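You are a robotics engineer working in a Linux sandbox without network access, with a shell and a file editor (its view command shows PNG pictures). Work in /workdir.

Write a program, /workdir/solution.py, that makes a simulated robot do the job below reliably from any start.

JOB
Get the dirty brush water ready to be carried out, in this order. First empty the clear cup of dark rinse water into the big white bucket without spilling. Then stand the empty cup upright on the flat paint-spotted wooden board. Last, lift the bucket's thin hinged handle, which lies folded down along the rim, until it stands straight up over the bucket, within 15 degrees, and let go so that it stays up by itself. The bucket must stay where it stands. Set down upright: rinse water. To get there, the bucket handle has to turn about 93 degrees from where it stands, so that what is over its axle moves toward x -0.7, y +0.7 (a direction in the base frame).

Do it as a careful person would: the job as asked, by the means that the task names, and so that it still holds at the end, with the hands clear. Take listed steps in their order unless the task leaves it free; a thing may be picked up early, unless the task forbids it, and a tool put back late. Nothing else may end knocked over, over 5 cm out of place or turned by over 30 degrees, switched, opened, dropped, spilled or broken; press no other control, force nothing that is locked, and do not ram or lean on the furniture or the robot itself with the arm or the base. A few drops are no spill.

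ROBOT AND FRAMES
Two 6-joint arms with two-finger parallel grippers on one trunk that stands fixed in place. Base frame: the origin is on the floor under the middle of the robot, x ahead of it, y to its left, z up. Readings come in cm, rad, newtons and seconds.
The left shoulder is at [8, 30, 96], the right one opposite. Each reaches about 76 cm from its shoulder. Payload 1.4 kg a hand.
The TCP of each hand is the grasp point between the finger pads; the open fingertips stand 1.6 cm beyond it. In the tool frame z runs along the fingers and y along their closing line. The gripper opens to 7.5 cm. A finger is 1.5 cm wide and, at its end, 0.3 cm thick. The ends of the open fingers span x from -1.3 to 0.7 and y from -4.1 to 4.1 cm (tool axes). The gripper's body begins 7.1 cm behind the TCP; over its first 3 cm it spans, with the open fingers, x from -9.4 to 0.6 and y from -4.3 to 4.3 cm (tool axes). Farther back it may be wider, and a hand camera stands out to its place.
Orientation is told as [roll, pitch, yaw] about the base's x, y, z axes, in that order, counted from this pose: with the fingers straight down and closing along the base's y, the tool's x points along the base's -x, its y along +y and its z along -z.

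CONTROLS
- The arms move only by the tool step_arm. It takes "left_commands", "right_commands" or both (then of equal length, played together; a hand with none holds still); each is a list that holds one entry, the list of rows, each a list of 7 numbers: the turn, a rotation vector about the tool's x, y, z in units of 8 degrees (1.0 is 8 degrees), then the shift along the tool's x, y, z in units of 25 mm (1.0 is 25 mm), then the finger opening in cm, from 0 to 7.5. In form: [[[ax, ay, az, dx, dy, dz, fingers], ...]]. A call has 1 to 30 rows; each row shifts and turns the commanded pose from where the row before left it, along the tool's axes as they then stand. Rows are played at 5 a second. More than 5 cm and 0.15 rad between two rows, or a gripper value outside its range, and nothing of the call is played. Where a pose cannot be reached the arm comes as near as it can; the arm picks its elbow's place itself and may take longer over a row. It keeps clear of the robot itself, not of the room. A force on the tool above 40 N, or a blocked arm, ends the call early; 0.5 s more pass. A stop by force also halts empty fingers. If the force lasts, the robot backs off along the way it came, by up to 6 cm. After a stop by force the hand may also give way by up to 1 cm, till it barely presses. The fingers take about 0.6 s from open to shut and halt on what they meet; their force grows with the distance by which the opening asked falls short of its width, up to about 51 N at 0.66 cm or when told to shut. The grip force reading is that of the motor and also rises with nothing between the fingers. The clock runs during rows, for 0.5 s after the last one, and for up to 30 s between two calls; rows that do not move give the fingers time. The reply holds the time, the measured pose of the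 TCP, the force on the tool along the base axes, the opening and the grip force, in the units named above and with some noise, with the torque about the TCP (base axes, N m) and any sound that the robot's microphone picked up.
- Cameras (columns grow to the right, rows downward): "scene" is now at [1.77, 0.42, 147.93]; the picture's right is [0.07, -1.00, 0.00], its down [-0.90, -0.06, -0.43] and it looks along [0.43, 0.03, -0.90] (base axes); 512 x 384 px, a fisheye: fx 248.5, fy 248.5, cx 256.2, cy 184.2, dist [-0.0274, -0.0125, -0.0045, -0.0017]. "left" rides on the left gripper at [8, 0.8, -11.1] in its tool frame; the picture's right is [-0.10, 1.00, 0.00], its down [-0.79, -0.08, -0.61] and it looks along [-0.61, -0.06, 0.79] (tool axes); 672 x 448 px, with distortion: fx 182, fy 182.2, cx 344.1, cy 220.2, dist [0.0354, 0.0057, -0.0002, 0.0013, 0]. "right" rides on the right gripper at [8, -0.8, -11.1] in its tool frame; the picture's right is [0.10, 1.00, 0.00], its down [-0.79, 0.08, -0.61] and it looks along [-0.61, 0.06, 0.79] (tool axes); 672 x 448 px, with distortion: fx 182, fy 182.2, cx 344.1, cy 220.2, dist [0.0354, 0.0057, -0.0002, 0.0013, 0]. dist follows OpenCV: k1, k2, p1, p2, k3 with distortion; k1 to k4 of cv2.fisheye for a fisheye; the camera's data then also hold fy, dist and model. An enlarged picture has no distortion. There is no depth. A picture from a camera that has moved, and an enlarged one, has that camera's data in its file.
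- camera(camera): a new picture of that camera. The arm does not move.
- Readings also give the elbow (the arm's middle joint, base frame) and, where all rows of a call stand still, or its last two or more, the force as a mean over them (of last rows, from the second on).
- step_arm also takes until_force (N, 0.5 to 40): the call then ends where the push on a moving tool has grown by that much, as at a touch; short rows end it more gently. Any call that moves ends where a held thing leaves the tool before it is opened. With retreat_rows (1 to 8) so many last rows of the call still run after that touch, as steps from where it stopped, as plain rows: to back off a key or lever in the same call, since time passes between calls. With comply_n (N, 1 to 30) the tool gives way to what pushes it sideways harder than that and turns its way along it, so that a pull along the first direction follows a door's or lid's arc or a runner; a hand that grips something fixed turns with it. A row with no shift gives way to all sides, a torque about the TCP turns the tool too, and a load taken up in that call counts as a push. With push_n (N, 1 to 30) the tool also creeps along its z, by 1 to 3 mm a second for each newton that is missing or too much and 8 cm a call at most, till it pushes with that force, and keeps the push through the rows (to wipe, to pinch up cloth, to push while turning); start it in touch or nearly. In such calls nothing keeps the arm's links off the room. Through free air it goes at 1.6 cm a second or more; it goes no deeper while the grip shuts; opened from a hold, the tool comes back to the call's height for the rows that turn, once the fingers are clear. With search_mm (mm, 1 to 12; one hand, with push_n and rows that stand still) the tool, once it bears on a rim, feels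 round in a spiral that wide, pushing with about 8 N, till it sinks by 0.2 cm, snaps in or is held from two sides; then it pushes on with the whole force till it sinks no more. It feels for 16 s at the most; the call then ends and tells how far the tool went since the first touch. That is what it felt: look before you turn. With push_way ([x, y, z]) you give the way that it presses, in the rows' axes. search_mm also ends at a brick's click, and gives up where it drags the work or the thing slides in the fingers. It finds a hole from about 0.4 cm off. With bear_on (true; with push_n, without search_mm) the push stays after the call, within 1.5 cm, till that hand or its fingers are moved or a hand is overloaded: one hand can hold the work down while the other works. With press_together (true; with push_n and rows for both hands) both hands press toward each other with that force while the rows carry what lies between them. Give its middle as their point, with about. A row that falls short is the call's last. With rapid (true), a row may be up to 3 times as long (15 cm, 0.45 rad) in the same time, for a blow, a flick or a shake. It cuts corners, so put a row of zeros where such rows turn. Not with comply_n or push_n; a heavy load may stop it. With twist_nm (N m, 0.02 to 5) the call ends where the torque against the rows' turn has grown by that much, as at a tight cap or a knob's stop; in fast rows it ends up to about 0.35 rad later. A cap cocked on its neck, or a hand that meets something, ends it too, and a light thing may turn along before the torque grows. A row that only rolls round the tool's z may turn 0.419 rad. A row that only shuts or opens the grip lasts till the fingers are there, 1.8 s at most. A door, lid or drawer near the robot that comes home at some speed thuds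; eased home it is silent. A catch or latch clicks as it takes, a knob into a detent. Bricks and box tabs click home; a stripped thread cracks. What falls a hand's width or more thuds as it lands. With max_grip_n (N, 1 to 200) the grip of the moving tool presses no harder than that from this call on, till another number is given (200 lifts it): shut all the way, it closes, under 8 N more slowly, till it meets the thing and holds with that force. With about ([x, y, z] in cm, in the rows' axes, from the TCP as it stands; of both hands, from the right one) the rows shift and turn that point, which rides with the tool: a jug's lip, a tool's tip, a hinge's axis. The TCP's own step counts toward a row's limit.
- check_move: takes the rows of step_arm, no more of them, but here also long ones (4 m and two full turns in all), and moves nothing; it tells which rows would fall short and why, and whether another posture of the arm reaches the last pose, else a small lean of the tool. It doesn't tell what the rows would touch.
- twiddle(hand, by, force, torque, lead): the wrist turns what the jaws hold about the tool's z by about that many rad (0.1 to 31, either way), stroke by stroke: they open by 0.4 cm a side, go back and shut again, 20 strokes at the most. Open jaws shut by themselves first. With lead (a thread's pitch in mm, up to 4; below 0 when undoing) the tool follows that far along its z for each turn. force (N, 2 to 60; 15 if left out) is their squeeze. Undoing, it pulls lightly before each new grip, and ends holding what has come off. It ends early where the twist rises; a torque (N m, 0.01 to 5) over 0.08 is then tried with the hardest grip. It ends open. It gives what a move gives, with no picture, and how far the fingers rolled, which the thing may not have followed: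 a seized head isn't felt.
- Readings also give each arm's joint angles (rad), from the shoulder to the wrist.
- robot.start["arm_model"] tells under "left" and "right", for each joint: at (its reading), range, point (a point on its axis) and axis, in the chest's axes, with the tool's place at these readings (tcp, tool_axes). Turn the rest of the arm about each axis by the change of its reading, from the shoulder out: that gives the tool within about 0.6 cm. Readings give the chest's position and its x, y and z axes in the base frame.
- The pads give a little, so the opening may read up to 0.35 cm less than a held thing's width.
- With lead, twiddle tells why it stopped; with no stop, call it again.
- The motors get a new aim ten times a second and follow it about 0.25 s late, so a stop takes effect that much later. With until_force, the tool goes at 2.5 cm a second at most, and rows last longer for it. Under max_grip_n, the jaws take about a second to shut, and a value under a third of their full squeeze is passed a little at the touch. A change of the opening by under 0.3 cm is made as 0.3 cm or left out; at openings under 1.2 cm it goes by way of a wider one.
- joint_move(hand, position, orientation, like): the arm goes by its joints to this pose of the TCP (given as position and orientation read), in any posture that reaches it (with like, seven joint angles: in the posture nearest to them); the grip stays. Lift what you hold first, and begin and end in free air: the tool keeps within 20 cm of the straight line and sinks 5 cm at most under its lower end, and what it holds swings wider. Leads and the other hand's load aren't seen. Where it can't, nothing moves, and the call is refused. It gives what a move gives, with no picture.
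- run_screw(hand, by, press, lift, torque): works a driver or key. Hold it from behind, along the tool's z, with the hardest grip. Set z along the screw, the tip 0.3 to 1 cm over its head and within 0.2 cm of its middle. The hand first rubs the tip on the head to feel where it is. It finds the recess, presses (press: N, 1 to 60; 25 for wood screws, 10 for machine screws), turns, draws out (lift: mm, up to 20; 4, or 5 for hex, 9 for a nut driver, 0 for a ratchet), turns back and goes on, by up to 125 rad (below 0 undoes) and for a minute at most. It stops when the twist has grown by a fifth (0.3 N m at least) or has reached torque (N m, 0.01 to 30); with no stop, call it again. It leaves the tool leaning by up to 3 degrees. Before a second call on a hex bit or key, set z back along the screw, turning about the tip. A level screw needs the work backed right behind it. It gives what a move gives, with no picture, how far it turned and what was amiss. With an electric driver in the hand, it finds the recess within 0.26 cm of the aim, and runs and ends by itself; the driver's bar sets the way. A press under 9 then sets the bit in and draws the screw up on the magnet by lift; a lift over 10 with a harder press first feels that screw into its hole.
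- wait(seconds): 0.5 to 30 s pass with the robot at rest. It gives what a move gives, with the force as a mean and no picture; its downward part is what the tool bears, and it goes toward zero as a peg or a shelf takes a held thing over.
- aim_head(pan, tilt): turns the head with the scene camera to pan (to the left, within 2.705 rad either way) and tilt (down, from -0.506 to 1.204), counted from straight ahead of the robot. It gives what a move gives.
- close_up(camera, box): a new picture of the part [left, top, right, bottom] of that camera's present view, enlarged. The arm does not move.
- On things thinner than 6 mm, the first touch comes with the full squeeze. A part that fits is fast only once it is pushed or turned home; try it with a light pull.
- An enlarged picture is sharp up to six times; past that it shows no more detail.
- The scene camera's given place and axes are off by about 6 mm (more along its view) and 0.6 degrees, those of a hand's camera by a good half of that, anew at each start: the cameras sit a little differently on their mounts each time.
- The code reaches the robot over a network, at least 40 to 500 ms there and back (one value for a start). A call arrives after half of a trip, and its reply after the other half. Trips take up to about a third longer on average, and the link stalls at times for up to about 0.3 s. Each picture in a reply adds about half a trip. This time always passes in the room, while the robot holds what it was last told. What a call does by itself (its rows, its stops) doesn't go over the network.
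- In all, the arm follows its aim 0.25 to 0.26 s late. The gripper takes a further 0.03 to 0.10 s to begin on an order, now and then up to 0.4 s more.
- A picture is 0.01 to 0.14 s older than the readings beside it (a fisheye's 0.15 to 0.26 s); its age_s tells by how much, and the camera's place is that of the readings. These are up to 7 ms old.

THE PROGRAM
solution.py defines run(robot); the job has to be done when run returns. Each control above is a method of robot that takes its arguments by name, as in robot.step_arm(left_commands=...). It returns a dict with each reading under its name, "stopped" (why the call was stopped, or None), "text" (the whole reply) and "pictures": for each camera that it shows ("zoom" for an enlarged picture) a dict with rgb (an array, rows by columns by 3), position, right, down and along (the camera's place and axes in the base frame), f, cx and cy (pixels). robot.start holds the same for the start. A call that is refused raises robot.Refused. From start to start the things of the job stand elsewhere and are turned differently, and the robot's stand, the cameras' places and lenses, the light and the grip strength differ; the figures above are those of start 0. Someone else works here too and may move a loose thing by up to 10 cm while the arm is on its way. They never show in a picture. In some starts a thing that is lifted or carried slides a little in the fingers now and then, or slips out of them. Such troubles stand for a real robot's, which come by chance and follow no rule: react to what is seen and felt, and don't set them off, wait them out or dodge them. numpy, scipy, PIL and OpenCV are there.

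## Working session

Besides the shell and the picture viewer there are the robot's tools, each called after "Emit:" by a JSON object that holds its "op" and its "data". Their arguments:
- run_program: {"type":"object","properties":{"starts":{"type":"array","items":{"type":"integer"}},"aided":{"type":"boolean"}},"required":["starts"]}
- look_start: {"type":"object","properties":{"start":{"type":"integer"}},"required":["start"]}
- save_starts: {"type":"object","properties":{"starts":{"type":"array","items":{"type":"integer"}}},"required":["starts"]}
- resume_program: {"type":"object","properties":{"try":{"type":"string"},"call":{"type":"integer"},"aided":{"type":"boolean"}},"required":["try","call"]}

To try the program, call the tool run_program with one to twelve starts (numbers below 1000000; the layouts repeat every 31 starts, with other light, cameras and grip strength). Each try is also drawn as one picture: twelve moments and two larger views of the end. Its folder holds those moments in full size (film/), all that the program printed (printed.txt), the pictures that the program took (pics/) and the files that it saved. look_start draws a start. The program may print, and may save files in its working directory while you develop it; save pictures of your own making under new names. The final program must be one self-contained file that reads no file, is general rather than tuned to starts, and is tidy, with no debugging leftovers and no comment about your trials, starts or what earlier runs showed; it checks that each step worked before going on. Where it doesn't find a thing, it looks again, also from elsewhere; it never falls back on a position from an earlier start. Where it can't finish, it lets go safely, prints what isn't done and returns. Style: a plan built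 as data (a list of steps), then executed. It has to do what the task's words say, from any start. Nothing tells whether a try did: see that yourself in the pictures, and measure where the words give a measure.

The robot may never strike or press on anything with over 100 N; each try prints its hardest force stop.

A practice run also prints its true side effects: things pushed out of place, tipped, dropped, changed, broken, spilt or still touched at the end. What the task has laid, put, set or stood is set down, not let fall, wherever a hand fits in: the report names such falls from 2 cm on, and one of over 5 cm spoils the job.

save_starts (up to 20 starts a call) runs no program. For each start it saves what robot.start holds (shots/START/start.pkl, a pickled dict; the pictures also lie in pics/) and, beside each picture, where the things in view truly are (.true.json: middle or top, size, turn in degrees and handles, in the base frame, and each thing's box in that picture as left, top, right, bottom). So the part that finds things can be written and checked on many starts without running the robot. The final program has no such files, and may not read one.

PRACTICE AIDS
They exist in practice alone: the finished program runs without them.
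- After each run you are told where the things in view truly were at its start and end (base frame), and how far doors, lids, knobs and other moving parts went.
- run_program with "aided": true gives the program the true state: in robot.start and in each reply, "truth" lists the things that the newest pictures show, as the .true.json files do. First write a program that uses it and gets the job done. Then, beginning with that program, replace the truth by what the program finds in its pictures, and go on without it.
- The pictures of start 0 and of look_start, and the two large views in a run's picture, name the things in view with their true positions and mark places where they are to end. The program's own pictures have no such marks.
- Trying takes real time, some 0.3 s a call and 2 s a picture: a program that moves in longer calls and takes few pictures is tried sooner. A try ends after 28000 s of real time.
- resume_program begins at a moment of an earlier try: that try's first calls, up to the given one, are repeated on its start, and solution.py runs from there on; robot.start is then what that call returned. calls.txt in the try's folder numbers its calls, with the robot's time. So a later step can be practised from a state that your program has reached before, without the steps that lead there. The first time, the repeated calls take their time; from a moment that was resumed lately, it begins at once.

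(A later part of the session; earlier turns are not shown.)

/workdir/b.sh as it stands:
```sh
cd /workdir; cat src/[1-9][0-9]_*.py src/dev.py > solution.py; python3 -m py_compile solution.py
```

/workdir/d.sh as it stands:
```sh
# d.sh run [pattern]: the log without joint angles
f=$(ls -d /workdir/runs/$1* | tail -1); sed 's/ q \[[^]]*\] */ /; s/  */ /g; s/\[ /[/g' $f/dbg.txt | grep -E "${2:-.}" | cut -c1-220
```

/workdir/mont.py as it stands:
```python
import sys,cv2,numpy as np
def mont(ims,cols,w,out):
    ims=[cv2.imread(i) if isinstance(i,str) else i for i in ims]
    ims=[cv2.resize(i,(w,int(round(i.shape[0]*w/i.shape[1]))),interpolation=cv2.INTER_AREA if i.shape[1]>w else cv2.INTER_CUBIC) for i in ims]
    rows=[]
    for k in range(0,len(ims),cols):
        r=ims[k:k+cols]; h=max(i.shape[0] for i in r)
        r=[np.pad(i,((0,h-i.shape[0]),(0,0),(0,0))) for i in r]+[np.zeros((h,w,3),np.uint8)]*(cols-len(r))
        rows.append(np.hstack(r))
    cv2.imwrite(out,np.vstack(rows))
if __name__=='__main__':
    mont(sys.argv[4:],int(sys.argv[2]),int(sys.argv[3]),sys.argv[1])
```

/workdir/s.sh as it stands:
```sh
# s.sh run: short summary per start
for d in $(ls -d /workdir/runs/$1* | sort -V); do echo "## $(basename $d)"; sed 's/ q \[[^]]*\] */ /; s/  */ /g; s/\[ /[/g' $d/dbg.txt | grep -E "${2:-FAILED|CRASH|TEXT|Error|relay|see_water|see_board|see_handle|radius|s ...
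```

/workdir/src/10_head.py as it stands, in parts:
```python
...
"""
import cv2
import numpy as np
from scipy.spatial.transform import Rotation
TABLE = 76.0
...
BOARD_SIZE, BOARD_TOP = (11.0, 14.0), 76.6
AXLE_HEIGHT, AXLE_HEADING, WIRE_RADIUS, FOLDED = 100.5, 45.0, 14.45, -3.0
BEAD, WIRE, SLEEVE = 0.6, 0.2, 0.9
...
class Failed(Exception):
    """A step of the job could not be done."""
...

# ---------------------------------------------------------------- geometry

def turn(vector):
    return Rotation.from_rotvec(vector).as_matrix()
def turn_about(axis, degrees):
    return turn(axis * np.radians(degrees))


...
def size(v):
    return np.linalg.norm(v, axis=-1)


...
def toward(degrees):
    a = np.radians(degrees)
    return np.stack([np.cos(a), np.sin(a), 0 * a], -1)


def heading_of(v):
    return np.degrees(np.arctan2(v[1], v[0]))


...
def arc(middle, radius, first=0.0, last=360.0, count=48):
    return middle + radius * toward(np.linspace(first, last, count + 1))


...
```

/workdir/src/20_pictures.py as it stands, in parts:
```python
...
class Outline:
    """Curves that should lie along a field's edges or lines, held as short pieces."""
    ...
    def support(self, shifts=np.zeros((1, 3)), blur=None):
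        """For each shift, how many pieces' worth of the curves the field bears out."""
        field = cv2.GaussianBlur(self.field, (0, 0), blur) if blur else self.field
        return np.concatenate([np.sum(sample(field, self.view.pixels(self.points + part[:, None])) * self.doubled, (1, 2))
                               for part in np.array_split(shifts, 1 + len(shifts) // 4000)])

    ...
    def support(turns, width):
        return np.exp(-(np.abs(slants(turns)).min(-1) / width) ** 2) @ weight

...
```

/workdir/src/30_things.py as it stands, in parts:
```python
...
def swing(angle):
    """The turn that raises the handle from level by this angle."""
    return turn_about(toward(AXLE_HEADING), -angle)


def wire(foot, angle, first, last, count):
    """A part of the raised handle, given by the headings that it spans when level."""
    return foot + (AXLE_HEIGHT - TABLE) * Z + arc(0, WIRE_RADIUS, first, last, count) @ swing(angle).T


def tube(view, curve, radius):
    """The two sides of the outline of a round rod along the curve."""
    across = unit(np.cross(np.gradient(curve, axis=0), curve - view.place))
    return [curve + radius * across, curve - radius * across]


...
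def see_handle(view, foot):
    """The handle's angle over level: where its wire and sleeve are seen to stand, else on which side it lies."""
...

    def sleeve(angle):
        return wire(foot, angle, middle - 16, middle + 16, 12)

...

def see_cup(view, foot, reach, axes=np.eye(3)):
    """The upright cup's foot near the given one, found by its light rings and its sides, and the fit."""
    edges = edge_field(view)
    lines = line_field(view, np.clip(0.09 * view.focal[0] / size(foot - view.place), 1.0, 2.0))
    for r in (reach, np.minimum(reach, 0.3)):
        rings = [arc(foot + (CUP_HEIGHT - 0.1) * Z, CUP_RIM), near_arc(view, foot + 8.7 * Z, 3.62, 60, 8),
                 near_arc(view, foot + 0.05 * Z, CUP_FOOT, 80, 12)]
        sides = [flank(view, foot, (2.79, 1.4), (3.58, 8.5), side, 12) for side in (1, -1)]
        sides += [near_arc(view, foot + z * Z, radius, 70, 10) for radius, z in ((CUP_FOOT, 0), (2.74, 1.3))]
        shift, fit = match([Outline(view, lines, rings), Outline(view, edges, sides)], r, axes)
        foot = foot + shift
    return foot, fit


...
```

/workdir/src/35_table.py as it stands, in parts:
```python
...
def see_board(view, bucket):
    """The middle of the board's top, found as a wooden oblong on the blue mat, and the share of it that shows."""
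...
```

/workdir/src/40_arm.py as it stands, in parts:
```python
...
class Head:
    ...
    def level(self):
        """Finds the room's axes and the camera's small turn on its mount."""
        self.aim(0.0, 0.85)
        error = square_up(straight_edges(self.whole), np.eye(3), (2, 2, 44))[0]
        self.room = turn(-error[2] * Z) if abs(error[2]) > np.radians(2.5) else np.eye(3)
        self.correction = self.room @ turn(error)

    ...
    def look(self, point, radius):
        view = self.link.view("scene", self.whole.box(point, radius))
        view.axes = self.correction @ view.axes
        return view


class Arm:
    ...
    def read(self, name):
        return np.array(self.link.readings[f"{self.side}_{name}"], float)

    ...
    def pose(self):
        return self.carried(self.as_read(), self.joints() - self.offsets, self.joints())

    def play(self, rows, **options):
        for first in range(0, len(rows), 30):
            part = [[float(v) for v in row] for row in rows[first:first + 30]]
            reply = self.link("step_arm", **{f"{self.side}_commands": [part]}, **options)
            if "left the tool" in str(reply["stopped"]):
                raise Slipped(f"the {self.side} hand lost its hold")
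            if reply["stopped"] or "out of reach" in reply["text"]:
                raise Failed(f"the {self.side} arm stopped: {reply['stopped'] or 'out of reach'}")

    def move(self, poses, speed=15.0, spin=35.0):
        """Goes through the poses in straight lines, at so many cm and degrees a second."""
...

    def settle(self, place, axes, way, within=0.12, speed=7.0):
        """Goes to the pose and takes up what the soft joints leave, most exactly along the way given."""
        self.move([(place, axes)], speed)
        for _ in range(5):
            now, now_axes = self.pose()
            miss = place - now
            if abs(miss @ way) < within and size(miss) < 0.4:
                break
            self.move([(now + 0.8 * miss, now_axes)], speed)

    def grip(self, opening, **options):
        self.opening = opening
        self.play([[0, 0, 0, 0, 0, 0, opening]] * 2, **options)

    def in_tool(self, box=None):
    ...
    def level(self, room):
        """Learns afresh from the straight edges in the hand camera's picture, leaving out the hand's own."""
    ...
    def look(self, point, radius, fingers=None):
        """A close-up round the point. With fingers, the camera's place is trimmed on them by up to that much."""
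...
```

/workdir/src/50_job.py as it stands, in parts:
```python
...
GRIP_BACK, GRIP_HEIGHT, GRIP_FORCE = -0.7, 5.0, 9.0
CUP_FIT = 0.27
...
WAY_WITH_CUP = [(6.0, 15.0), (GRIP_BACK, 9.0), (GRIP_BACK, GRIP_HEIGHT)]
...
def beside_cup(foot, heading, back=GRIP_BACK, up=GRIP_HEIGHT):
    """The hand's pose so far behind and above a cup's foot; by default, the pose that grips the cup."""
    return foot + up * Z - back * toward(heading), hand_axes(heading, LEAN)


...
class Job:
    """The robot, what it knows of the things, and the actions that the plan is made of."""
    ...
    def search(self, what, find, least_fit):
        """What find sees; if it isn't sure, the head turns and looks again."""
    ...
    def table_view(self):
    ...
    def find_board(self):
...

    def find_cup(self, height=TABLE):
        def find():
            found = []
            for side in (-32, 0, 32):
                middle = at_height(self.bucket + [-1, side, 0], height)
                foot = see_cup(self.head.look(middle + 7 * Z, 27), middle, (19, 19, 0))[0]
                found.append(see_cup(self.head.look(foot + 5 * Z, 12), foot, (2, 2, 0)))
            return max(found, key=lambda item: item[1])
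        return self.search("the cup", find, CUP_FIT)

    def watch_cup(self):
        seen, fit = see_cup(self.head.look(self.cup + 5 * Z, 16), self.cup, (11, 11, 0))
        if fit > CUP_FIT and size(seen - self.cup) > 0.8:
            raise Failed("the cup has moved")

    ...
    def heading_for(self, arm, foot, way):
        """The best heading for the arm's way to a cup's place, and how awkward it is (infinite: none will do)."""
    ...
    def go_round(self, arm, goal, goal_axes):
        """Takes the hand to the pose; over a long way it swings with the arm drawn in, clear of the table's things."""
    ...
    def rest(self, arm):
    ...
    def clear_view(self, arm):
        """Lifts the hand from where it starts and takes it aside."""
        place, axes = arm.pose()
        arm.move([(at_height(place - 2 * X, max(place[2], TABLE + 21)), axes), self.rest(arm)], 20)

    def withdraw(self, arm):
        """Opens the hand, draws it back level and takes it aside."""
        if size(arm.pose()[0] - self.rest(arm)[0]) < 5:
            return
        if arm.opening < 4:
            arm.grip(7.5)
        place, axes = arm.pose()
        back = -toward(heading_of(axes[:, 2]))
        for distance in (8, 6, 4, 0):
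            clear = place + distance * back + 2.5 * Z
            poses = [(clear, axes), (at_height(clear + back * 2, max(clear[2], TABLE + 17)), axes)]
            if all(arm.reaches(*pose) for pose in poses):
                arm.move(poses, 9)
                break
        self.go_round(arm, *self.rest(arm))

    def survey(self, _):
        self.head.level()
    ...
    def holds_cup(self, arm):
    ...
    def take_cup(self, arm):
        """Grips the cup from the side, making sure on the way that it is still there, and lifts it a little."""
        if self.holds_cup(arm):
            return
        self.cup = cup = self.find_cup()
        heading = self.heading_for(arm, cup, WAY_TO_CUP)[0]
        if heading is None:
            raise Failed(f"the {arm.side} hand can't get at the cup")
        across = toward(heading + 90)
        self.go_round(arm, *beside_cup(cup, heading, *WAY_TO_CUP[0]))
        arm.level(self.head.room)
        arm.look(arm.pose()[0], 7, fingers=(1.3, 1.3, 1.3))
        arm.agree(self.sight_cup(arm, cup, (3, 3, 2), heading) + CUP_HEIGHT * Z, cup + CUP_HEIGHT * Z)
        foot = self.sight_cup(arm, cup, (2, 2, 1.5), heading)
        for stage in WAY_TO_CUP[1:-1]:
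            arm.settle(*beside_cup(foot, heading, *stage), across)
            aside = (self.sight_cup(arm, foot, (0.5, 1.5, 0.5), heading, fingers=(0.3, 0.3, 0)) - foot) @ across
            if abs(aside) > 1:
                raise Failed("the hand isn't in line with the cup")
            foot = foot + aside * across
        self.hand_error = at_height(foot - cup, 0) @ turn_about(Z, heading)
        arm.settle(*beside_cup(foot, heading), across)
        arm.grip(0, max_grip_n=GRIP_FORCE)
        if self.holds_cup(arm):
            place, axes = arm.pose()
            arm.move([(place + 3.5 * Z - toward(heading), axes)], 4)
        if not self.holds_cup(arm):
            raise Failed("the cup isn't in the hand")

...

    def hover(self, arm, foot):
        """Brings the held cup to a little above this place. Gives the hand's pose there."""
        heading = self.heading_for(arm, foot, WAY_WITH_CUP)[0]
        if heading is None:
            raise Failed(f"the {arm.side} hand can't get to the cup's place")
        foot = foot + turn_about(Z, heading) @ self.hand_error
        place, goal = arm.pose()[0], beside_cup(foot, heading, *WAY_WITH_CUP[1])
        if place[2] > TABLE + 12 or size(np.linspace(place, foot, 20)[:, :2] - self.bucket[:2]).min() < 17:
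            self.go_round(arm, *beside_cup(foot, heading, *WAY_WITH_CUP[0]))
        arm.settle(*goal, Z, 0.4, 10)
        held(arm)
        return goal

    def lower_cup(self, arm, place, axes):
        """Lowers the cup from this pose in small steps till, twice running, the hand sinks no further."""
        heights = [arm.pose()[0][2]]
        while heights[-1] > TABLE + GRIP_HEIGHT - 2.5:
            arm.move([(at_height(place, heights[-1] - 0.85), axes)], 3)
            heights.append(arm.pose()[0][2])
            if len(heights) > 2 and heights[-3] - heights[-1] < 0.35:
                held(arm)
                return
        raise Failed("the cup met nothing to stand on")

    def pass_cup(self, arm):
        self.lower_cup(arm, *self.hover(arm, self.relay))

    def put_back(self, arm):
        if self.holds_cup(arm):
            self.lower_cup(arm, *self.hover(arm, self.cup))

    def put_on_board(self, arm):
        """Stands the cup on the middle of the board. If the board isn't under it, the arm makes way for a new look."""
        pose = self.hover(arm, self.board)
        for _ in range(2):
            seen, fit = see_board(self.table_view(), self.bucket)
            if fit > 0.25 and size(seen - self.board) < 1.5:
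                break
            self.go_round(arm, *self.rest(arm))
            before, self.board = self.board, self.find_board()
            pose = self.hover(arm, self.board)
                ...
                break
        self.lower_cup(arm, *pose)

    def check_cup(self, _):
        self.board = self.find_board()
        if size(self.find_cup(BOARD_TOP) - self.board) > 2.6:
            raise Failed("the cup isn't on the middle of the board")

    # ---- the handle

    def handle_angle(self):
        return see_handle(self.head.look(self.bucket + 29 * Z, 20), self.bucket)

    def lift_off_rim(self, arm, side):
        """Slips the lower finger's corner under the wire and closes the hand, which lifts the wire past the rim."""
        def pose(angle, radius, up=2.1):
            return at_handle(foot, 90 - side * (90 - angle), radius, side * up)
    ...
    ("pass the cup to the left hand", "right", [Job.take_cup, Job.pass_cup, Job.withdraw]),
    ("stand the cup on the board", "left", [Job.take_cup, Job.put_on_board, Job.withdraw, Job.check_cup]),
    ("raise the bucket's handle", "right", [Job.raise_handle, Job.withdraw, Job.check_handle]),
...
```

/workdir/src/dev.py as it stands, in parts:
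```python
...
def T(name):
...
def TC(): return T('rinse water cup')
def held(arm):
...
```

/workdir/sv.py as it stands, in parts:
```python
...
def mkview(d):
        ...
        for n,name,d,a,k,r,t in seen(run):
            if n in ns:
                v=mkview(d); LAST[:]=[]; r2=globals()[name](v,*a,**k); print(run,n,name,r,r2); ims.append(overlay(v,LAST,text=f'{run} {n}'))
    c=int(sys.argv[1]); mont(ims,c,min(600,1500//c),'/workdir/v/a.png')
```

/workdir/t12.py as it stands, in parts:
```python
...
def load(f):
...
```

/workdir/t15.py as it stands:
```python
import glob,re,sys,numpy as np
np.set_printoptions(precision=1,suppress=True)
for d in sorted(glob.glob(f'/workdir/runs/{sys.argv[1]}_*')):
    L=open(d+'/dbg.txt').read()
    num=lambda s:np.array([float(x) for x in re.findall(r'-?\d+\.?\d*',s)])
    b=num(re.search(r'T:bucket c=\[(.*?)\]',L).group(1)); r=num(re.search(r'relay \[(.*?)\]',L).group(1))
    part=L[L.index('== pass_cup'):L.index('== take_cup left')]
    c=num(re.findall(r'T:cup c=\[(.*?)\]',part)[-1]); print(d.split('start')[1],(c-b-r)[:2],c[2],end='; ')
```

```bash
cd /workdir && sh d.sh 022_start8 "see_board" | head -1;  sed 's/  */ /g; s/\[ /[/g' runs/022_start8/dbg.txt | awk '/^\[(17[1-9]|18[0-9]|19[0-9]|20[0-1]) /' | sed 's/ F \[[^]]*\] g [0-9.]* [0-9.]*//; s/ t=0 y=.*//' | grep -v mount | cut -c1-130; sh d.sh 022_start21 "TEXT|FAILED|see_handle|shut" | cut -c1-170
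```

```text
[8 9s] see_board [45.35 27.71 76.6 ] 0.93 T:board c=[46.0, 28.0, 76.3] t=0 y=0.0
[171 174s] see_cup [47.15 27.58 76. ] 0.36 T:cup c=[47.2, 27.5, 81.6]
[172 174s] see_cup [47.09 27.48 76. ] 0.41 T:cup c=[47.2, 27.5, 81.6]
[173 179s] l 10 p [35.91, 27.67, 97.88] q [0.03 -0.71 2.71 -0.04 1.51 0.1 ] 
[174 179s] offsets left [0.06 0.16 0.16 3.14 -1.03 -0.39]
[177 179s] see_cup [47.15 27.42 76. ] 0.29 T:cup c=[47.2, 27.5, 81.6]
[177 179s] see_cup [47.37 26.39 77.11] 0.23 T:cup c=[47.2, 27.5, 81.6]
[177 179s] agree [-0.28 1.1 -1.11] [-0.63 0.34 1.06 2.72 -0.89 -1.1 ]
[179 179s] see_cup [47.15 27.42 76. ] 0.29 T:cup c=[47.2, 27.5, 81.6]
[179 179s] see_cup [46.84 27.09 76.47] 0.23 T:cup c=[47.2, 27.5, 81.6]
[180 184s] l 6 p [39.15, 27.31, 90.19] q [0.09 -0.28 2.82 -0.52 1.59 0.03] 
[182 184s] see_cup [47.18 27.42 76. ] 0.22 T:cup c=[47.2, 27.5, 81.6]
[182 184s] see_cup [46.96 27.27 76.1 ] 0.22 T:cup c=[47.2, 27.5, 81.6]
[183 186s] l 6 p [42.51, 27.03, 83.76] q [0.09 0.21 2.78 -0.96 1.59 0.02] 
[184 187s] l 1 p [42.79, 27.31, 83.85] q [0.08 0.22 2.77 -0.96 1.59 0.02] 
[186 187s] see_cup [47.21 27.5 76. ] 0.21 T:cup c=[47.2, 27.5, 81.6]
[186 187s] see_cup [46.27 27.52 76.83] 0.2 T:cup c=[47.2, 27.5, 81.6]
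[187 190s] l 5 p [49.22, 27.07, 83.51] q [0.07 0.4 2.52 -0.9 1.58 0.02] 
[188 192s] l 2 p [49.21, 27.08, 83.42] q [0.07 0.4 2.52 -0.9 1.58 0.01] 
[189 194s] l 5 p [48.42, 27.14, 86.53] q [0.07 0.24 2.53 -0.74 1.58 0.01] 
[189 194s] == put_on_board left
[190 195s] l 1 p [47.26, 27.27, 87.43] q [0.07 0.17 2.57 -0.71 1.59 0.01] 
[191 195s] see_cup [45.18 27.31 80.47] 0.18 T:cup c=[47.9, 27.2, 85.4]
[191 195s] held [0.04 -0.39 -0.18] 6.58 [45.85 27.64 85.65]
[192 195s] see_board [45.13 27.26 76.6 ] 0.64 T:board c=[46.0, 28.0, 76.3]
[193 196s] l 2 p [47.25, 27.37, 87.06] q [0.07 0.19 2.57 -0.74 1.58 0.02] 
[194 198s] l 2 p [47.2, 27.36, 86.05] q [0.07 0.23 2.58 -0.79 1.59 0.02] 
[195 199s] l 2 p [47.32, 27.31, 85.17] q [0.07 0.27 2.58 -0.83 1.59 0.02] 
[196 200s] l 2 p [47.38, 27.37, 84.36] q [0.07 0.31 2.59 -0.88 1.58 0.02] 
[197 201s] l 2 p [47.34, 27.34, 83.45] q [0.07 0.35 2.6 -0.93 1.58 0.02] 
[198 202s] l 2 p [47.69, 27.28, 83.41] q [0.07 0.38 2.6 -0.98 1.59 0.02] 
[199 203s] l 2 p [47.81, 27.43, 83.34] q [0.07 0.39 2.6 -0.99 1.59 0.02] 
[200 203s] see_cup [46.59 27.81 77.37] 0.19 T:cup c=[48.5, 27.3, 81.6] t=1 y=-71.0
[200 203s] held [0.78 -0.02 0.76] 6.58 [46.35 27.8 81.63]
[200 203s] == withdraw left
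[201 205s] l 2 p [47.38, 27.43, 82.29] q [0.07 0.41 2.6 -0.98 1.59 0.02] 
[60 82s] TEXT right hand out of reach, approached as far as the arm can: row 1 (row 1: the arm can't take that pose from this posture; short by 0.0 cm and 0.07 rad)
[60 82s] FAILED the right arm stopped: out of reach
[109 146s] TEXT right hand out of reach, approached as far as the arm can: row 1 (row 1: the arm can't take that pose from this posture; short by 0.0 cm and 0.052 rad)
[109 146s] FAILED the right arm stopped: out of reach
[190 247s] TEXT left hand out of reach, approached as far as the arm can: row 1 (row 1: the arm can't take that pose from this posture; short by 0.0 cm and 0.087 rad)
[190 247s] FAILED the left arm stopped: out of reach
[241 296s] see_handle -3.0 T:handle n=93.0
[248 316s] shut 14.0 0.91 T:handle n=86.6 T:bucket c=[54.5, 1.2, 89.2] t=0 y=50.0
[256 328s] see_handle 85 T:handle n=1.7
[258 329s] see_handle 99 T:handle n=-3.4
[261 332s] see_handle 85 T:handle n=1.6
[264 335s] see_handle 97 T:handle n=1.3
[267 338s] see_handle 84 T:handle n=3.5
[270 340s] see_handle 93 T:handle n=2.4
[273 343s] see_handle 83 T:handle n=1.9
[276 346s] see_handle 99 T:handle n=-2.9
[278 349s] FAILED the handle doesn't stay up
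[284 357s] see_handle 83 T:handle n=2.7
[285 357s] see_handle 83 T:handle n=2.7
```

```bash
cd /workdir && sed -i 's/if n in ns:/if n in ns and (len(sys.argv[1])>1 or d["place"][2]<140):/; s/c=int(sys.argv\[1\])/c=int(sys.argv[1][0])/' sv.py && python3 sv.py 4 022_start8:179,186,191,200 > /dev/null
```

```text
(no output)
```

View /workdir/v/a.png

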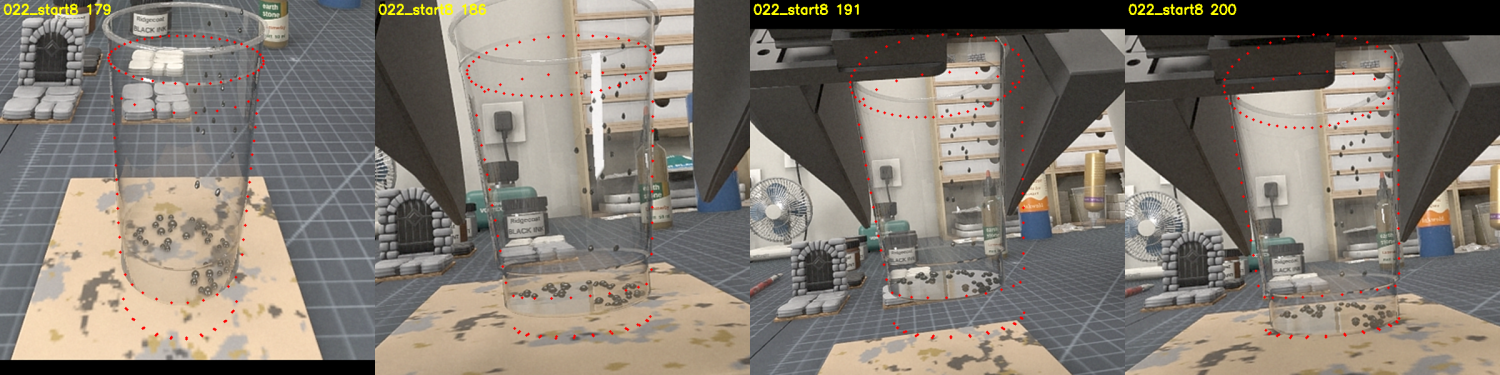

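```bash
cd /workdir && python3 - <<'E'
p='src/10_head.py'; s=open(p).read()
s=s.replace("import cv2\n","from contextlib import suppress\n\nimport cv2\n")
s=s.replace('''

# ---------------------------------------------------------------- geometry''','''

class OutOfReach(Failed):
    """A move ended where the arm could go no further."""


# ---------------------------------------------------------------- geometry''')
open(p,'w').write(s)

p='src/40_arm.py'; s=open(p).read()
s=s.replace('''            if reply["stopped"] or "out of reach" in reply["text"]:
                raise Failed(f"the {self.side} arm stopped: {reply['stopped'] or 'out of reach'}")
''','''            if reply["stopped"]:
                raise Failed(f"the {self.side} arm stopped: {reply['stopped']}")
            if "out of reach" in reply["text"]:
                raise OutOfReach(f"the {self.side} arm doesn't reach that far")
''')
s=s.replace('''        self.play([[0, 0, 0, 0, 0, 0, opening]] * 2, **options)
''','''        with suppress(OutOfReach):
            self.play([[0, 0, 0, 0, 0, 0, opening]] * 2, **options)
''')
s=s.replace('''    def settle(self''','''    def shift(self, by, speed):
        place, axes = self.pose()
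        self.move([(place + by, axes)], speed)

    def settle(self''')
s=s.replace('''            now, now_axes = self.pose()
            miss = place - now
''','''            miss = place - self.pose()[0]
''').replace("            self.move([(now + 0.8 * miss, now_axes)], speed)\n","            self.shift(0.8 * miss, speed)\n")
open(p,'w').write(s)

p='src/50_job.py'; s=open(p).read()
a=s.index("        back = -toward(heading_of(axes[:, 2]))"); b=s.index("        self.go_round(arm, *self.rest(arm))\n\n    def survey")
s=s[:a]+'''        with suppress(OutOfReach):
            arm.shift(3 * Z - 8 * toward(heading_of(axes[:, 2])), 9)
        with suppress(OutOfReach):
            arm.shift(max(0, TABLE + 17 - arm.pose()[0][2]) * Z, 9)
'''+s[b:]
s=s.replace('''            arm.grip(7.5)
        place, axes = arm.pose()
        with suppress(OutOfReach):
            arm.shift(3 * Z - 8 * toward(heading_of(axes[:, 2])), 9)''','''            arm.grip(7.5)
        with suppress(OutOfReach):
            arm.shift(3 * Z - 8 * toward(heading_of(arm.pose()[1] @ Z)), 5)''')
s=s.replace("Opens the hand, draws it back level and takes it aside.","Opens the hand, draws it back as far as the trunk allows, lifts it and takes it aside.")
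s=s.replace('''            place, axes = arm.pose()
            arm.move([(place + 3.5 * Z - toward(heading), axes)], 4)
''','''            arm.shift(3.5 * Z - toward(heading), 4)
''')
a=s.index("    def find_cup(self"); b=s.index("    def watch_cup")
s=s[:a]+'''    def find_cup(self):
        def find():
            found = []
            for side in (-32, 0, 32):
                middle = self.bucket + [-1, side, 0]
                foot = see_cup(self.head.look(middle + 7 * Z, 27), middle, (19, 19, 0))[0]
                foot[2] = BOARD_TOP if size(foot - self.board) < 6 else TABLE
                found.append(see_cup(self.head.look(foot + 5 * Z, 12), foot, (2, 2, 0)))
            return max(found, key=lambda item: item[1])
        return self.search("the cup", find, CUP_FIT)

'''+s[b:]
s=s.replace("(3, 3, 2), heading)","(3, 3, 2.5), heading)")
a=s.index("    def hover(self"); b=s.index("    # ---- the handle")
s=s[:a]+'''    def hover(self, arm, foot):
        """Brings the held cup to a little above this place."""
        heading = self.heading_for(arm, foot, WAY_WITH_CUP)[0]
        if heading is None:
            raise Failed(f"the {arm.side} hand can't get to the cup's place")
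        place, foot = arm.pose()[0], foot + turn_about(Z, heading) @ self.hand_error
        if place[2] > TABLE + 12 or size(np.linspace(place, foot, 20)[:, :2] - self.bucket[:2]).min() < 17:
            self.go_round(arm, *beside_cup(foot, heading, *WAY_WITH_CUP[0]))
        arm.settle(*beside_cup(foot, heading, *WAY_WITH_CUP[1]), Z, 0.4, 10)
        held(arm)

    def lower_cup(self, arm):
        """Lowers the cup in small steps till, twice running, the hand sinks no further; then eases off."""
        heights = [arm.pose()[0][2]]
        while len(heights) < 4 or heights[-3] - heights[-1] > 0.3:
            if heights[-1] < TABLE + GRIP_HEIGHT - 2.5:
                raise Failed("the cup met nothing to stand on")
            arm.shift(-0.65 * Z, 3.5)
            heights.append(arm.pose()[0][2])
        arm.shift(0.7 * Z, 3.5)
        held(arm)

    def pass_cup(self, arm):
        self.hover(arm, self.relay)
        self.lower_cup(arm)

    def put_back(self, arm):
        if self.holds_cup(arm):
            self.hover(arm, self.cup)
            self.lower_cup(arm)

    def carry_to_board(self, arm):
        """Holds the cup over the board. If the board isn't seen under it, the arm makes way for a new look."""
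        self.hover(arm, self.board)
        seen, fit = see_board(self.table_view(), self.bucket)
        if fit < 0.25 or size(seen - self.board) > 1.5:
            self.go_round(arm, *self.rest(arm))
            self.board = self.find_board()
            self.hover(arm, self.board)

    def put_on_board(self, arm):
        """Stands the cup on the board, and sets it over to the middle if it is seen to be off."""
        self.lower_cup(arm)
        seen, fit = see_cup(self.head.look(self.board + 5 * Z, 12), self.board, (4, 4, 0))
        dbg('standing', seen - self.board, fit, TC(), T('drying board'))
        if fit > 0.16 and size(seen - self.board) > 1.5:
            arm.shift(2.5 * Z, 4)
            arm.shift(self.board - seen, 4)
            self.lower_cup(arm)

    def check_cup(self, _):
        self.board = self.find_board()
        if size(self.find_cup() - self.board) > 3:
            raise Failed("the cup isn't well on the board")

'''+s[b:]
s=s.replace("[Job.take_cup, Job.put_on_board, Job.withdraw, Job.check_cup]","\n     [Job.take_cup, Job.carry_to_board, Job.put_on_board, Job.withdraw, Job.check_cup]").replace('"left", \n','"left",\n')
open(p,'w').write(s)
E
sh b.sh; cat > t18.py <<'E'
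from sv import *
import time,copy
def dbg(*a): F.append(a[1])
for run in ('022_start21','022_start24','021_start26','022_start30'):
    for n,name,d,a,k,r,t in seen(run):
        if name=='see_handle':
            out=[]; t0=time.time()
            for h in (-6,-3,0,3,6):
                v=mkview(d); Rz=turn_about(Z,-h); v.place=a[0]+Rz@(v.place-a[0]); v.axes=Rz@v.axes
                F=[]; ang=see_handle(v,*a); out.append(f'{ang:.0f}/{F[0]:.2f}')
            print(run,n,round(90-t['bucket handle']['now']),*out)
E
sed -i 's/^def dbg(\*a): F.append(a\[1\])/import sv; sv.dbg=lambda *a: F.append(a[1])/' t18.py; python3 t18.py
```

```text
022_start21 241 -3 -3/0.13 -3/0.15 -3/0.16 -3/0.16 -3/0.16
022_start21 256 88 -3/0.21 -3/0.25 85/0.30 86/0.38 86/0.46
022_start21 258 93 -3/0.21 -3/0.26 99/0.34 92/0.43 91/0.54
022_start21 261 88 -3/0.22 -3/0.24 85/0.30 87/0.39 86/0.46
022_start21 264 89 -3/0.22 -3/0.26 97/0.30 86/0.41 87/0.47
022_start21 267 86 -3/0.19 -3/0.24 84/0.28 85/0.36 85/0.43
022_start21 270 88 -3/0.21 -3/0.24 93/0.29 86/0.38 86/0.47
022_start21 273 88 -3/0.22 -3/0.24 83/0.29 86/0.38 86/0.45
022_start21 276 93 -3/0.21 -3/0.25 99/0.35 91/0.44 91/0.53
022_start21 284 87 -3/0.18 -3/0.20 83/0.28 86/0.45 86/0.53
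022_start21 285 87 -3/0.17 -3/0.20 83/0.28 86/0.46 86/0.53
022_start24 111 -3 -3/0.12 -3/0.14 -3/0.15 -3/0.16 -3/0.21
022_start24 129 86 88/0.29 87/0.35 87/0.38 87/0.32 -3/0.27
022_start24 131 87 88/0.28 89/0.36 89/0.38 89/0.32 89/0.27
022_start24 134 87 98/0.29 89/0.37 88/0.41 89/0.32 -3/0.26
022_start24 137 87 -3/0.27 89/0.40 88/0.49 89/0.40 98/0.29
021_start26 103 -3 -3/0.15 -3/0.15 -3/0.17 -3/0.17 -3/0.17
021_start26 118 85 78/0.28 79/0.33 79/0.33 90/0.31 80/0.32
021_start26 121 95 90/0.27 90/0.32 91/0.36 91/0.32 95/0.30
021_start26 124 95 90/0.29 90/0.33 91/0.36 91/0.31 95/0.29
021_start26 127 95 -3/0.27 90/0.37 91/0.42 91/0.39 99/0.30
022_start30 114 -3 -3/0.14 -3/0.15 -3/0.16 -3/0.16 -3/0.18
022_start30 129 85 -3/0.26 94/0.33 83/0.40 83/0.43 83/0.32
022_start30 131 90 -3/0.23 97/0.32 88/0.40 89/0.40 89/0.33
022_start30 133 92 -3/0.26 101/0.35 90/0.43 91/0.43 95/0.31
022_start30 136 93 -3/0.27 91/0.35 91/0.44 92/0.43 92/0.31
022_start30 139 93 -3/0.25 91/0.37 91/0.51 91/0.51 97/0.34
```

```bash
cd /workdir && python3 - <<'E'
p='src/30_things.py'; s=open(p).read()
s=s.replace('''def wire(foot, angle, first, last, count):
    """A part of the raised handle, given by the headings that it spans when level."""
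    return foot + (AXLE_HEIGHT - TABLE) * Z + arc(0, WIRE_RADIUS, first, last, count) @ swing(angle).T
''','''def wire(foot, angle, first, last, count, skew=0):
    """A part of the raised handle, given by the headings that it spans when level; the bucket is turned by skew."""
    axes = turn_about(Z, skew) @ swing(angle)
    return foot + (AXLE_HEIGHT - TABLE) * Z + arc(0, WIRE_RADIUS, first, last, count) @ axes.T
''')
a=s.index("    def sleeve(angle):"); b=s.index("def see_cup")
s=s[:a]+'''    def fit(angle, skew):
        sleeve = wire(foot, angle, middle - 16, middle + 16, 12, skew)
        ends = [wire(foot, angle, middle + 22 * side, middle + 75 * side, 16, skew) for side in (1, -1)]
        outlines = [Outline(view, edges, tube(view, sleeve, SLEEVE)), Outline(view, thin, ends)]
        return sum(o.support(shifts) for o in outlines).max() / sum(len(o.points) for o in outlines)

    def fits(angles):
        return [max(fit(angle, skew) for skew in range(-6, 7, 3)) for angle in angles]

    angles, far_side = np.arange(60, 121), 180 - FOLDED
    standing = np.convolve(fits(angles), np.ones(3) / 3, "same")
    dbg('handle fit', standing.max())
    if standing.max() > 0.27:
        return angles[standing.argmax()]
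    dbg('sleeve', max(fits(far_side + np.arange(-5, 2))))
    return far_side if max(fits(far_side + np.arange(-5, 2))) > 0.42 else FOLDED


'''+s[b:]
open(p,'w').write(s)
E
sh b.sh; cat > t18.py <<'E'
from sv import *
import time,sv
sv.dbg=lambda *a: F.append(round(float(a[1]),2))
for d in sorted(glob.glob('/workdir/runs/02[12]_*')):
    out=[]
    for n,name,v,a,k,r,t in pickle.load(open(d+'/seen.pkl','rb')):
        if name=='see_handle':
            F=[]; t0=time.time(); ang=see_handle(mkview(v),*a); out.append(f"{ang-90+t['bucket handle']['now']:.0f}{F}" if 'bucket handle' in t else '')
    if out: print(d[-7:],*out[:4],round(time.time()-t0,1))
E
python3 t18.py
```

```text
start10 0[0.21, 0.24] 1[0.38] -0[0.41] -0[0.42] 0.1
start11 0[0.19, 0.23] -1[0.41] -2[0.44] -2[0.46] 0.1
start14 0[0.16, 0.22] 1[0.37] 0[0.38] 0[0.38] 0.1
start15 0[0.17, 0.24] -1[0.45] -1[0.48] -1[0.53] 0.1
start16 0[0.19, 0.21] 0[0.45] 0[0.47] -0[0.44] 0.1
start18 0[0.17, 0.23] -1[0.37] -2[0.44] -2[0.43] 0.1
start19 0[0.19, 0.2] -1[0.4] -1[0.42] -1[0.44] 0.1
start20 0[0.2, 0.2] 0[0.41] -1[0.42] -1[0.46] 0.1
start21 0[0.2, 0.23] -2[0.36] -2[0.4] -2[0.41] 0.1
start26 0[0.18, 0.23] -6[0.33] -4[0.36] -4[0.36] 0.1
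start27 0[0.2, 0.22] -1[0.39] -1[0.46] -1[0.43] 0.1
_start9 0[0.19, 0.2] -1[0.41] -0[0.41] -1[0.43] 0.2
start14 0[0.16, 0.21] 2[0.34] 2[0.32] 2[0.34] 0.1
start21 0[0.16, 0.24] -2[0.46] -2[0.54] -2[0.46] 0.1
start22 0[0.19, 0.23] 0[0.43] -2[0.43] -2[0.47] 0.1
start23 0[0.2, 0.23] 0[0.43] -0[0.43] -1[0.46] 0.1
start24 0[0.21, 0.22] 1[0.38] 2[0.38] 1[0.41] 0.1
start25 0[0.19, 0.22] 0[0.42] 0[0.45] 0[0.45] 0.1
start30 0[0.18, 0.23] -2[0.43] -1[0.41] -2[0.44] 0.1
```

Emit:
{"op": "run_program", "data": {"starts": [21,28,29,8], "aided": true}}

```text
start 21: the program ran to its end; ended at 188 s after 144 calls; force stops 0; side effects: none; picture: runs/023_start21/film.png
truly, at the start (base frame, cm): rinse water cup middle [48.1, -27.6, 81.0], turned -3.0 degrees; bucket middle [55.0, 2.0, 89.2], turned 45.0 degrees; drying board middle [51.0, 28.0, 76.3], turned 0.0 degrees; bucket handle middle [64.4, -7.4, 99.8], turned to 93.0 degrees (shut 93.0, open -93.0); palette lid middle [57.9, -35.3, 76.9], turned -90.0 degrees; overhead camera middle [59.6, -34.0, 102.7], turned to -35.0 degrees (shut -35.0, open 35.0); used paper towel middle [47.5, -51.0, 76.4], its own corners [[56.8, -47.1, 76.9], [40.2, -44.5, 76.0], [38.3, -55.1, 76.4], [54.8, -57.6, 76.3]], 100% lying open; corner doorway tile middle [66.5, -39.2, 78.9], turned 160.0 degrees; grey floor tile middle [68.0, 29.0, 76.4], turned -85.0 degrees; single doorway tile middle [68.0, 37.5, 78.9], turned -90.0 degrees; fine paint brush middle [63.8, -51.0, 76.3], turned 86.0 degrees; bare floor tile middle [76.5, 29.0, 76.3], turned -93.0 degrees; primed floor tile middle [76.5, 37.0, 76.4], turned -89.0 degrees; castle grey paint bottle cap middle [69.5, -59.5, 87.5], turned -150.0 degrees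; castle grey paint bottle middle [69.5, -59.5, 81.2], turned -150.0 degrees
truly, at the end (base frame, cm): rinse water cup middle [51.9, 27.1, 81.6], turned -7.0 degrees; bucket middle [55.0, 2.0, 89.2], turned 45.0 degrees; drying board middle [51.0, 28.0, 76.3], turned 0.0 degrees; bucket handle middle [54.6, 2.4, 113.8], turned to -2.6 degrees (shut 93.0, open -93.0); used paper towel middle [47.5, -51.0, 76.4], its own corners [[56.8, -47.1, 76.9], [40.2, -44.5, 76.0], [38.3, -55.1, 76.4], [54.8, -57.6, 76.3]], 100% lying open; overhead camera middle [59.6, -34.0, 102.7], turned to -35.0 degrees (shut -35.0, open 35.0); palette lid middle [57.9, -35.3, 76.9], turned -90.0 degrees; coiled steel cable middle [45.3, -82.0, 105.7]; fine paint brush middle [63.8, -51.0, 76.3], turned 86.0 degrees
truly, parts that move: bucket handle turns from 93 (shut) to -93 (open) degrees: 93 at the start, -2.6 to 93 on the way, -2.6 at the end; overhead camera turns from -35 (shut) to 35 (open) degrees: -35 at the start, -35 to -35 on the way, -35 at the end; overhead camera record key slides from 0 (shut) to 2 (open) mm: -0 at the start, -0 to -0 on the way, -0 at the end

start 28: the program ran to its end; ended at 173 s after 141 calls; force stops 0; side effects: none; picture: runs/023_start28/film.png
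truly, at the start (base frame, cm): rinse water cup middle [41.5, -35.3, 81.0], turned -174.0 degrees; bucket middle [50.0, -3.0, 89.2], turned 45.0 degrees; drying board middle [46.0, 23.0, 76.3], turned 0.0 degrees; bucket handle middle [59.4, -12.4, 99.8], turned to 93.0 degrees (shut 93.0, open -93.0); palette lid middle [52.9, -40.3, 76.9], turned -90.0 degrees; single doorway tile middle [63.0, 32.5, 78.9], turned -90.0 degrees; grey floor tile middle [63.0, 24.0, 76.4], turned -85.0 degrees; used paper towel middle [42.5, -56.0, 76.4], its own corners [[51.8, -52.1, 76.9], [35.2, -49.5, 76.0], [33.3, -60.1, 76.4], [49.8, -62.6, 76.3]], 100% lying open; primed floor tile middle [71.5, 32.0, 76.4], turned -89.0 degrees; fine paint brush middle [58.8, -56.0, 76.3], turned 86.0 degrees; bare floor tile middle [71.5, 24.0, 76.3], turned -93.0 degrees; castle grey paint bottle cap middle [64.5, -64.5, 87.5], turned -150.0 degrees; brown paint pot lid middle [81.5, 33.8, 79.9], turned -90.0 degrees; black ink pot lid middle [81.5, 25.0, 79.9], turned -90.0 degrees; castle grey paint bottle middle [64.5, -64.5, 81.2], turned -150.0 degrees; black ink pot middle [81.5, 25.0, 78.0], turned -90.0 degrees
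truly, at the end (base frame, cm): rinse water cup middle [47.1, 22.2, 81.6], turned -138.0 degrees; bucket middle [50.0, -3.0, 89.2], turned 45.0 degrees; drying board middle [46.0, 23.0, 76.3], turned 0.0 degrees; bucket handle middle [49.5, -2.5, 113.8], turned to -3.2 degrees (shut 93.0, open -93.0); overhead camera middle [54.6, -39.0, 102.7], turned to -35.0 degrees (shut -35.0, open 35.0); used paper towel middle [42.5, -56.0, 76.4], its own corners [[51.8, -52.1, 76.9], [35.2, -49.5, 76.0], [33.3, -60.1, 76.4], [49.8, -62.6, 76.3]], 100% lying open; palette lid middle [52.9, -40.3, 76.9], turned -90.0 degrees; corner doorway tile middle [61.5, -44.2, 78.9], turned 160.0 degrees; fine paint brush middle [58.8, -56.0, 76.3], turned 86.0 degrees; coiled steel cable middle [40.3, -87.0, 105.7]; castle grey paint bottle cap middle [64.5, -64.5, 87.5], turned -150.0 degrees; single doorway tile middle [63.0, 32.5, 78.9], turned -90.0 degrees
truly, parts that move: bucket handle turns from 93 (shut) to -93 (open) degrees: 93 at the start, -3.2 to 93 on the way, -3.2 at the end; overhead camera turns from -35 (shut) to 35 (open) degrees: -35 at the start, -35 to -35 on the way, -35 at the end; overhead camera record key slides from 0 (shut) to 2 (open) mm: -0 at the start, -0 to -0 on the way, -0 at the end

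start 29: the program ran to its end; ended at 159 s after 142 calls; force stops 0; side effects: none; picture: runs/023_start29/film.png
truly, at the start (base frame, cm): rinse water cup middle [45.6, -35.6, 81.0], turned 176.0 degrees; bucket middle [55.0, -3.0, 89.2], turned 45.0 degrees; drying board middle [51.0, 23.0, 76.3], turned 0.0 degrees; used paper towel middle [47.5, -56.0, 76.4], its own corners [[56.8, -52.1, 76.9], [40.2, -49.5, 76.0], [38.3, -60.1, 76.4], [54.8, -62.6, 76.3]], 100% lying open; single doorway tile middle [68.0, 32.5, 78.9], turned -90.0 degrees; grey floor tile middle [68.0, 24.0, 76.4], turned -85.0 degrees; palette lid middle [57.9, -40.3, 76.9], turned -90.0 degrees; fine paint brush middle [63.8, -56.0, 76.3], turned 86.0 degrees; coiled steel cable middle [45.3, -87.0, 105.7]; overhead camera middle [59.6, -39.0, 102.7], turned to -35.0 degrees (shut -35.0, open 35.0); primed floor tile middle [76.5, 32.0, 76.4], turned -89.0 degrees; bare floor tile middle [76.5, 24.0, 76.3], turned -93.0 degrees; corner doorway tile middle [66.5, -44.2, 78.9], turned 160.0 degrees; red basecoat brush middle [76.5, 41.8, 76.4], turned 5.0 degrees; castle grey paint bottle middle [69.5, -64.5, 81.2], turned -150.0 degrees
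truly, at the end (base frame, cm): rinse water cup middle [51.8, 22.0, 81.6], turned -166.0 degrees; bucket middle [55.0, -3.0, 89.2], turned 45.0 degrees; drying board middle [51.0, 23.0, 76.3], turned 0.0 degrees; bucket handle middle [55.0, -3.0, 113.8], turned to 0.1 degrees (shut 93.0, open -93.0); overhead camera middle [59.6, -39.0, 102.7], turned to -35.0 degrees (shut -35.0, open 35.0); used paper towel middle [47.5, -56.0, 76.4], its own corners [[56.8, -52.1, 76.9], [40.2, -49.5, 76.0], [38.3, -60.1, 76.4], [54.8, -62.6, 76.3]], 100% lying open; palette lid middle [57.9, -40.3, 76.9], turned -90.0 degrees
truly, parts that move: overhead camera turns from -35 (shut) to 35 (open) degrees: -35 at the start, -35 to -35 on the way, -35 at the end; bucket handle turns from 93 (shut) to -93 (open) degrees: 93 at the start, 0.1 to 93 on the way, 0.1 at the end; overhead camera record key slides from 0 (shut) to 2 (open) mm: -0 at the start, -0 to -0 on the way, -0 at the end

start 8: the program ran to its end; ended at 179 s after 160 calls; force stops 0; side effects: none; picture: runs/023_start8/film.png
truly, at the start (base frame, cm): rinse water cup middle [55.0, -24.7, 81.0], turned -93.0 degrees; bucket middle [50.0, 2.0, 89.2], turned 45.0 degrees; drying board middle [46.0, 28.0, 76.3], turned 0.0 degrees; bucket handle middle [59.4, -7.4, 99.8], turned to 93.0 degrees (shut 93.0, open -93.0); palette lid middle [52.9, -35.3, 76.9], turned -90.0 degrees; grey floor tile middle [63.0, 29.0, 76.4], turned -85.0 degrees; used paper towel middle [42.5, -51.0, 76.4], its own corners [[51.8, -47.1, 76.9], [35.2, -44.5, 76.0], [33.3, -55.1, 76.4], [49.8, -57.6, 76.3]], 100% lying open; single doorway tile middle [63.0, 37.5, 78.9], turned -90.0 degrees;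 overhead camera middle [54.6, -34.0, 102.7], turned to -35.0 degrees (shut -35.0, open 35.0); bare floor tile middle [71.5, 29.0, 76.3], turned -93.0 degrees; corner doorway tile middle [61.5, -39.2, 78.9], turned 160.0 degrees; primed floor tile middle [71.5, 37.0, 76.4], turned -89.0 degrees; fine paint brush middle [58.8, -51.0, 76.3], turned 86.0 degrees; yellow stippling brush middle [70.2, 52.6, 76.4], turned -6.0 degrees; black ink pot lid middle [81.5, 30.0, 79.9], turned -90.0 degrees; black ink pot middle [81.5, 30.0, 78.0], turned -90.0 degrees
truly, at the end (base frame, cm): rinse water cup middle [47.9, 27.4, 81.6], turned -52.0 degrees; bucket middle [50.0, 2.0, 89.2], turned 45.0 degrees; drying board middle [46.2, 28.0, 76.3], turned 0.0 degrees; bucket handle middle [49.6, 2.4, 113.8], turned to -2.7 degrees (shut 93.0, open -93.0); overhead camera middle [54.6, -34.0, 102.7], turned to -35.0 degrees (shut -35.0, open 35.0); used paper towel middle [42.5, -51.0, 76.4], its own corners [[51.8, -47.1, 76.9], [35.2, -44.5, 76.0], [33.3, -55.1, 76.4], [49.8, -57.6, 76.3]], 100% lying open; palette lid middle [52.9, -35.3, 76.9], turned -90.0 degrees; coiled steel cable middle [40.3, -82.0, 105.7]; fine paint brush middle [58.8, -51.0, 76.3], turned 86.0 degrees; corner doorway tile middle [61.5, -39.2, 78.9], turned 160.0 degrees; castle grey paint bottle cap middle [64.5, -59.5, 87.5], turned -150.0 degrees; single doorway tile middle [63.0, 37.5, 78.9], turned -90.0 degrees; castle grey paint bottle middle [64.5, -59.5, 81.2], turned -150.0 degrees; grey floor tile middle [63.0, 29.0, 76.4], turned -85.0 degrees
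truly, parts that move: bucket handle turns from 93 (shut) to -93 (open) degrees: 93 at the start, -2.7 to 93 on the way, -2.7 at the end; overhead camera turns from -35 (shut) to 35 (open) degrees: -35 at the start, -35 to -35 on the way, -35 at the end; overhead camera record key slides from 0 (shut) to 2 (open) mm: -0 at the start, -0 to -0 on the way, -0 at the end
```

```bash
cd /workdir && python3 st.py 023; python3 t15.py 023; echo; sh s.sh 023 "standing"; sed 's/ q \[[^]]*\] */ /; s/  */ /g; s/\[ /[/g' runs/023_start8/dbg.txt | awk '/== put_on_board/{f++} /== check_cup/{if(f)exit} f' | grep -v "\] held" | sed 's/ g [0-9.]* [0-9.]*//' | cut -c1-110; sed 's/ q \[[^]]*\] */ /; s/  */ /g; s/\[ /[/g' runs/023_start28/dbg.txt | awk '/== withdraw right/{f++} /== take_cup left/{if(f)exit} f' | cut -c1-110
```

```text
start8 held 2/6.63 0/6.63 2/6.63 1/6.63 2/6.55 3/6.55 maxgrip 9.0 shut ['14.16 1.01'] rim 0.3 handle -3.0/-3 83/85 87/89 90/93 91/93 91/93
     [66 78s] TEXT right hand out of reach, approached as far as the arm can: row 8 (row 8: the arm would meet the robot's body; short by 0.7 cm and 0.0 rad)
start21 held 4/6.72 5/6.68 18/6.65 18/6.65 0/6.65 2/6.65 maxgrip 8.8 shut ['14.22 0.94'] rim 0.23 handle -3.0/-3 81/83 87/89 91/93 91/93 91/93
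start28 held 3/6.79 12/6.63 15/6.63 14/6.63 0/6.66 2/6.66 maxgrip 11.2 shut ['13.98 0.99'] rim 0.25 handle -3.0/-3 81/85 90/93 90/93 91/93
     [61 76s] TEXT right hand out of reach, approached as far as the arm can: row 8 (row 8: the arm would meet the robot's body; short by 0.9 cm and 0.0 rad)
start29 held 1/6.57 0/6.53 2/6.53 1/6.53 2/6.7 1/6.7 maxgrip 9.3 shut ['14.08 1.02'] rim 0.23 handle -3.0/-3 89/90 89/90 89/90
21 [ 1.6 -0.2] 81.5; 28 [ 1.1 -0.3] 81.5; 29 [-0.2  0.3] 81.1; 8 [0.9 0.7] 81.1; 
## 023_start8
[110 120s] standing [2.01 -1.43 0. ] 0.14 T:cup c=[47.9, 27.2, 81.7] t=3 y=-52.0 T:board c=[46.2, 28.0, 76.3] t=0 y=0.0
## 023_start21
[103 128s] standing [1.02 -0.84 0. ] 0.14 T:cup c=[51.8, 27.1, 81.7] t=2 y=-7.0 T:board c=[51.0, 28.0, 76.3] t=0 y=0.0
## 023_start28
[103 118s] standing [1.25 1.36 0. ] 0.14 T:cup c=[46.9, 22.2, 81.7] t=2 y=-137.0 T:board c=[46.0, 23.0, 76.3] t=0 y=0.0
## 023_start29
[103 109s] standing [0.55 -1.32 0. ] 0.15 T:cup c=[51.7, 22.1, 81.6] t=1 y=-165.0 T:board c=[51.0, 23.0, 76.3] t=0 y=0.0
[99 110s] == put_on_board left
[100 112s] l 1 p [46.27, 27.4, 86.87] F [-2.1, -0.7, 2.8] 
[101 113s] l 1 p [46.45, 27.39, 86.31] F [-1.1, -0.4, 2.2] 
[102 114s] l 1 p [46.63, 27.34, 85.85] F [-0.6, -0.2, 2.8] 
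[103 115s] l 1 p [46.68, 27.32, 85.11] F [-0.2, -0.7, 2.5] 
[104 116s] l 1 p [46.63, 27.37, 84.43] F [0.0, -0.3, 2.1] 
[105 117s] l 1 p [46.79, 27.35, 83.98] F [-1.4, 0.5, 3.9] 
[106 118s] l 1 p [47.19, 27.33, 83.98] F [-2.4, -0.4, 1.8] 
[107 118s] l 1 p [47.54, 27.24, 83.97] F [-2.4, 0.6, 7.7] 
[108 120s] l 2 p [47.52, 27.24, 84.08] F [0.5, -0.6, -2.9] 
[109 120s] see_cup [46.49 26.51 77.44] 0.22 T:cup c=[47.9, 27.2, 81.7] t=3 y=-52.0
[110 120s] see_cup [47.92 27.03 76.6 ] 0.14 T:cup c=[47.9, 27.2, 81.7] t=3 y=-52.0
[110 120s] standing [2.01 -1.43 0. ] 0.14 T:cup c=[47.9, 27.2, 81.7] t=3 y=-52.0 T:board c=[46.2, 28.0, 76.3] 
[110 120s] == withdraw left
[111 122s] l 2 p [47.09, 27.28, 83.44] F [0.9, -0.1, -0.8] 
[112 124s] l 9 p [38.73, 27.61, 85.78] F [4.1, 1.7, -5.0] 
[113 126s] l 5 p [37.9, 27.61, 94.31] F [-0.6, -0.4, -4.9] 
[114 128s] l 10 p [28.02, 45.76, 104.09] F [2.3, 0.7, 0.4] 
[59 72s] == withdraw right
[60 74s] r 2 p [38.88, 13.2, 81.17] F [-1.7, -1.2, 1.2] g 7.49 0.1 
[61 76s] r 9 p [32.58, 13.29, 81.63] F [1.4, 3.2, -1.9] g 7.49 0.0 
[61 76s] TEXT right hand out of reach, approached as far as the arm can: row 8 (row 8: the arm would meet the 
[62 78s] r 6 p [32.38, 13.04, 91.88] F [1.7, -0.6, -3.1] g 7.49 0.1 
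[63 84s] r 25 p [28.27, -44.81, 101.77] F [0.5, 1.1, -2.0] g 7.49 0.1 
```

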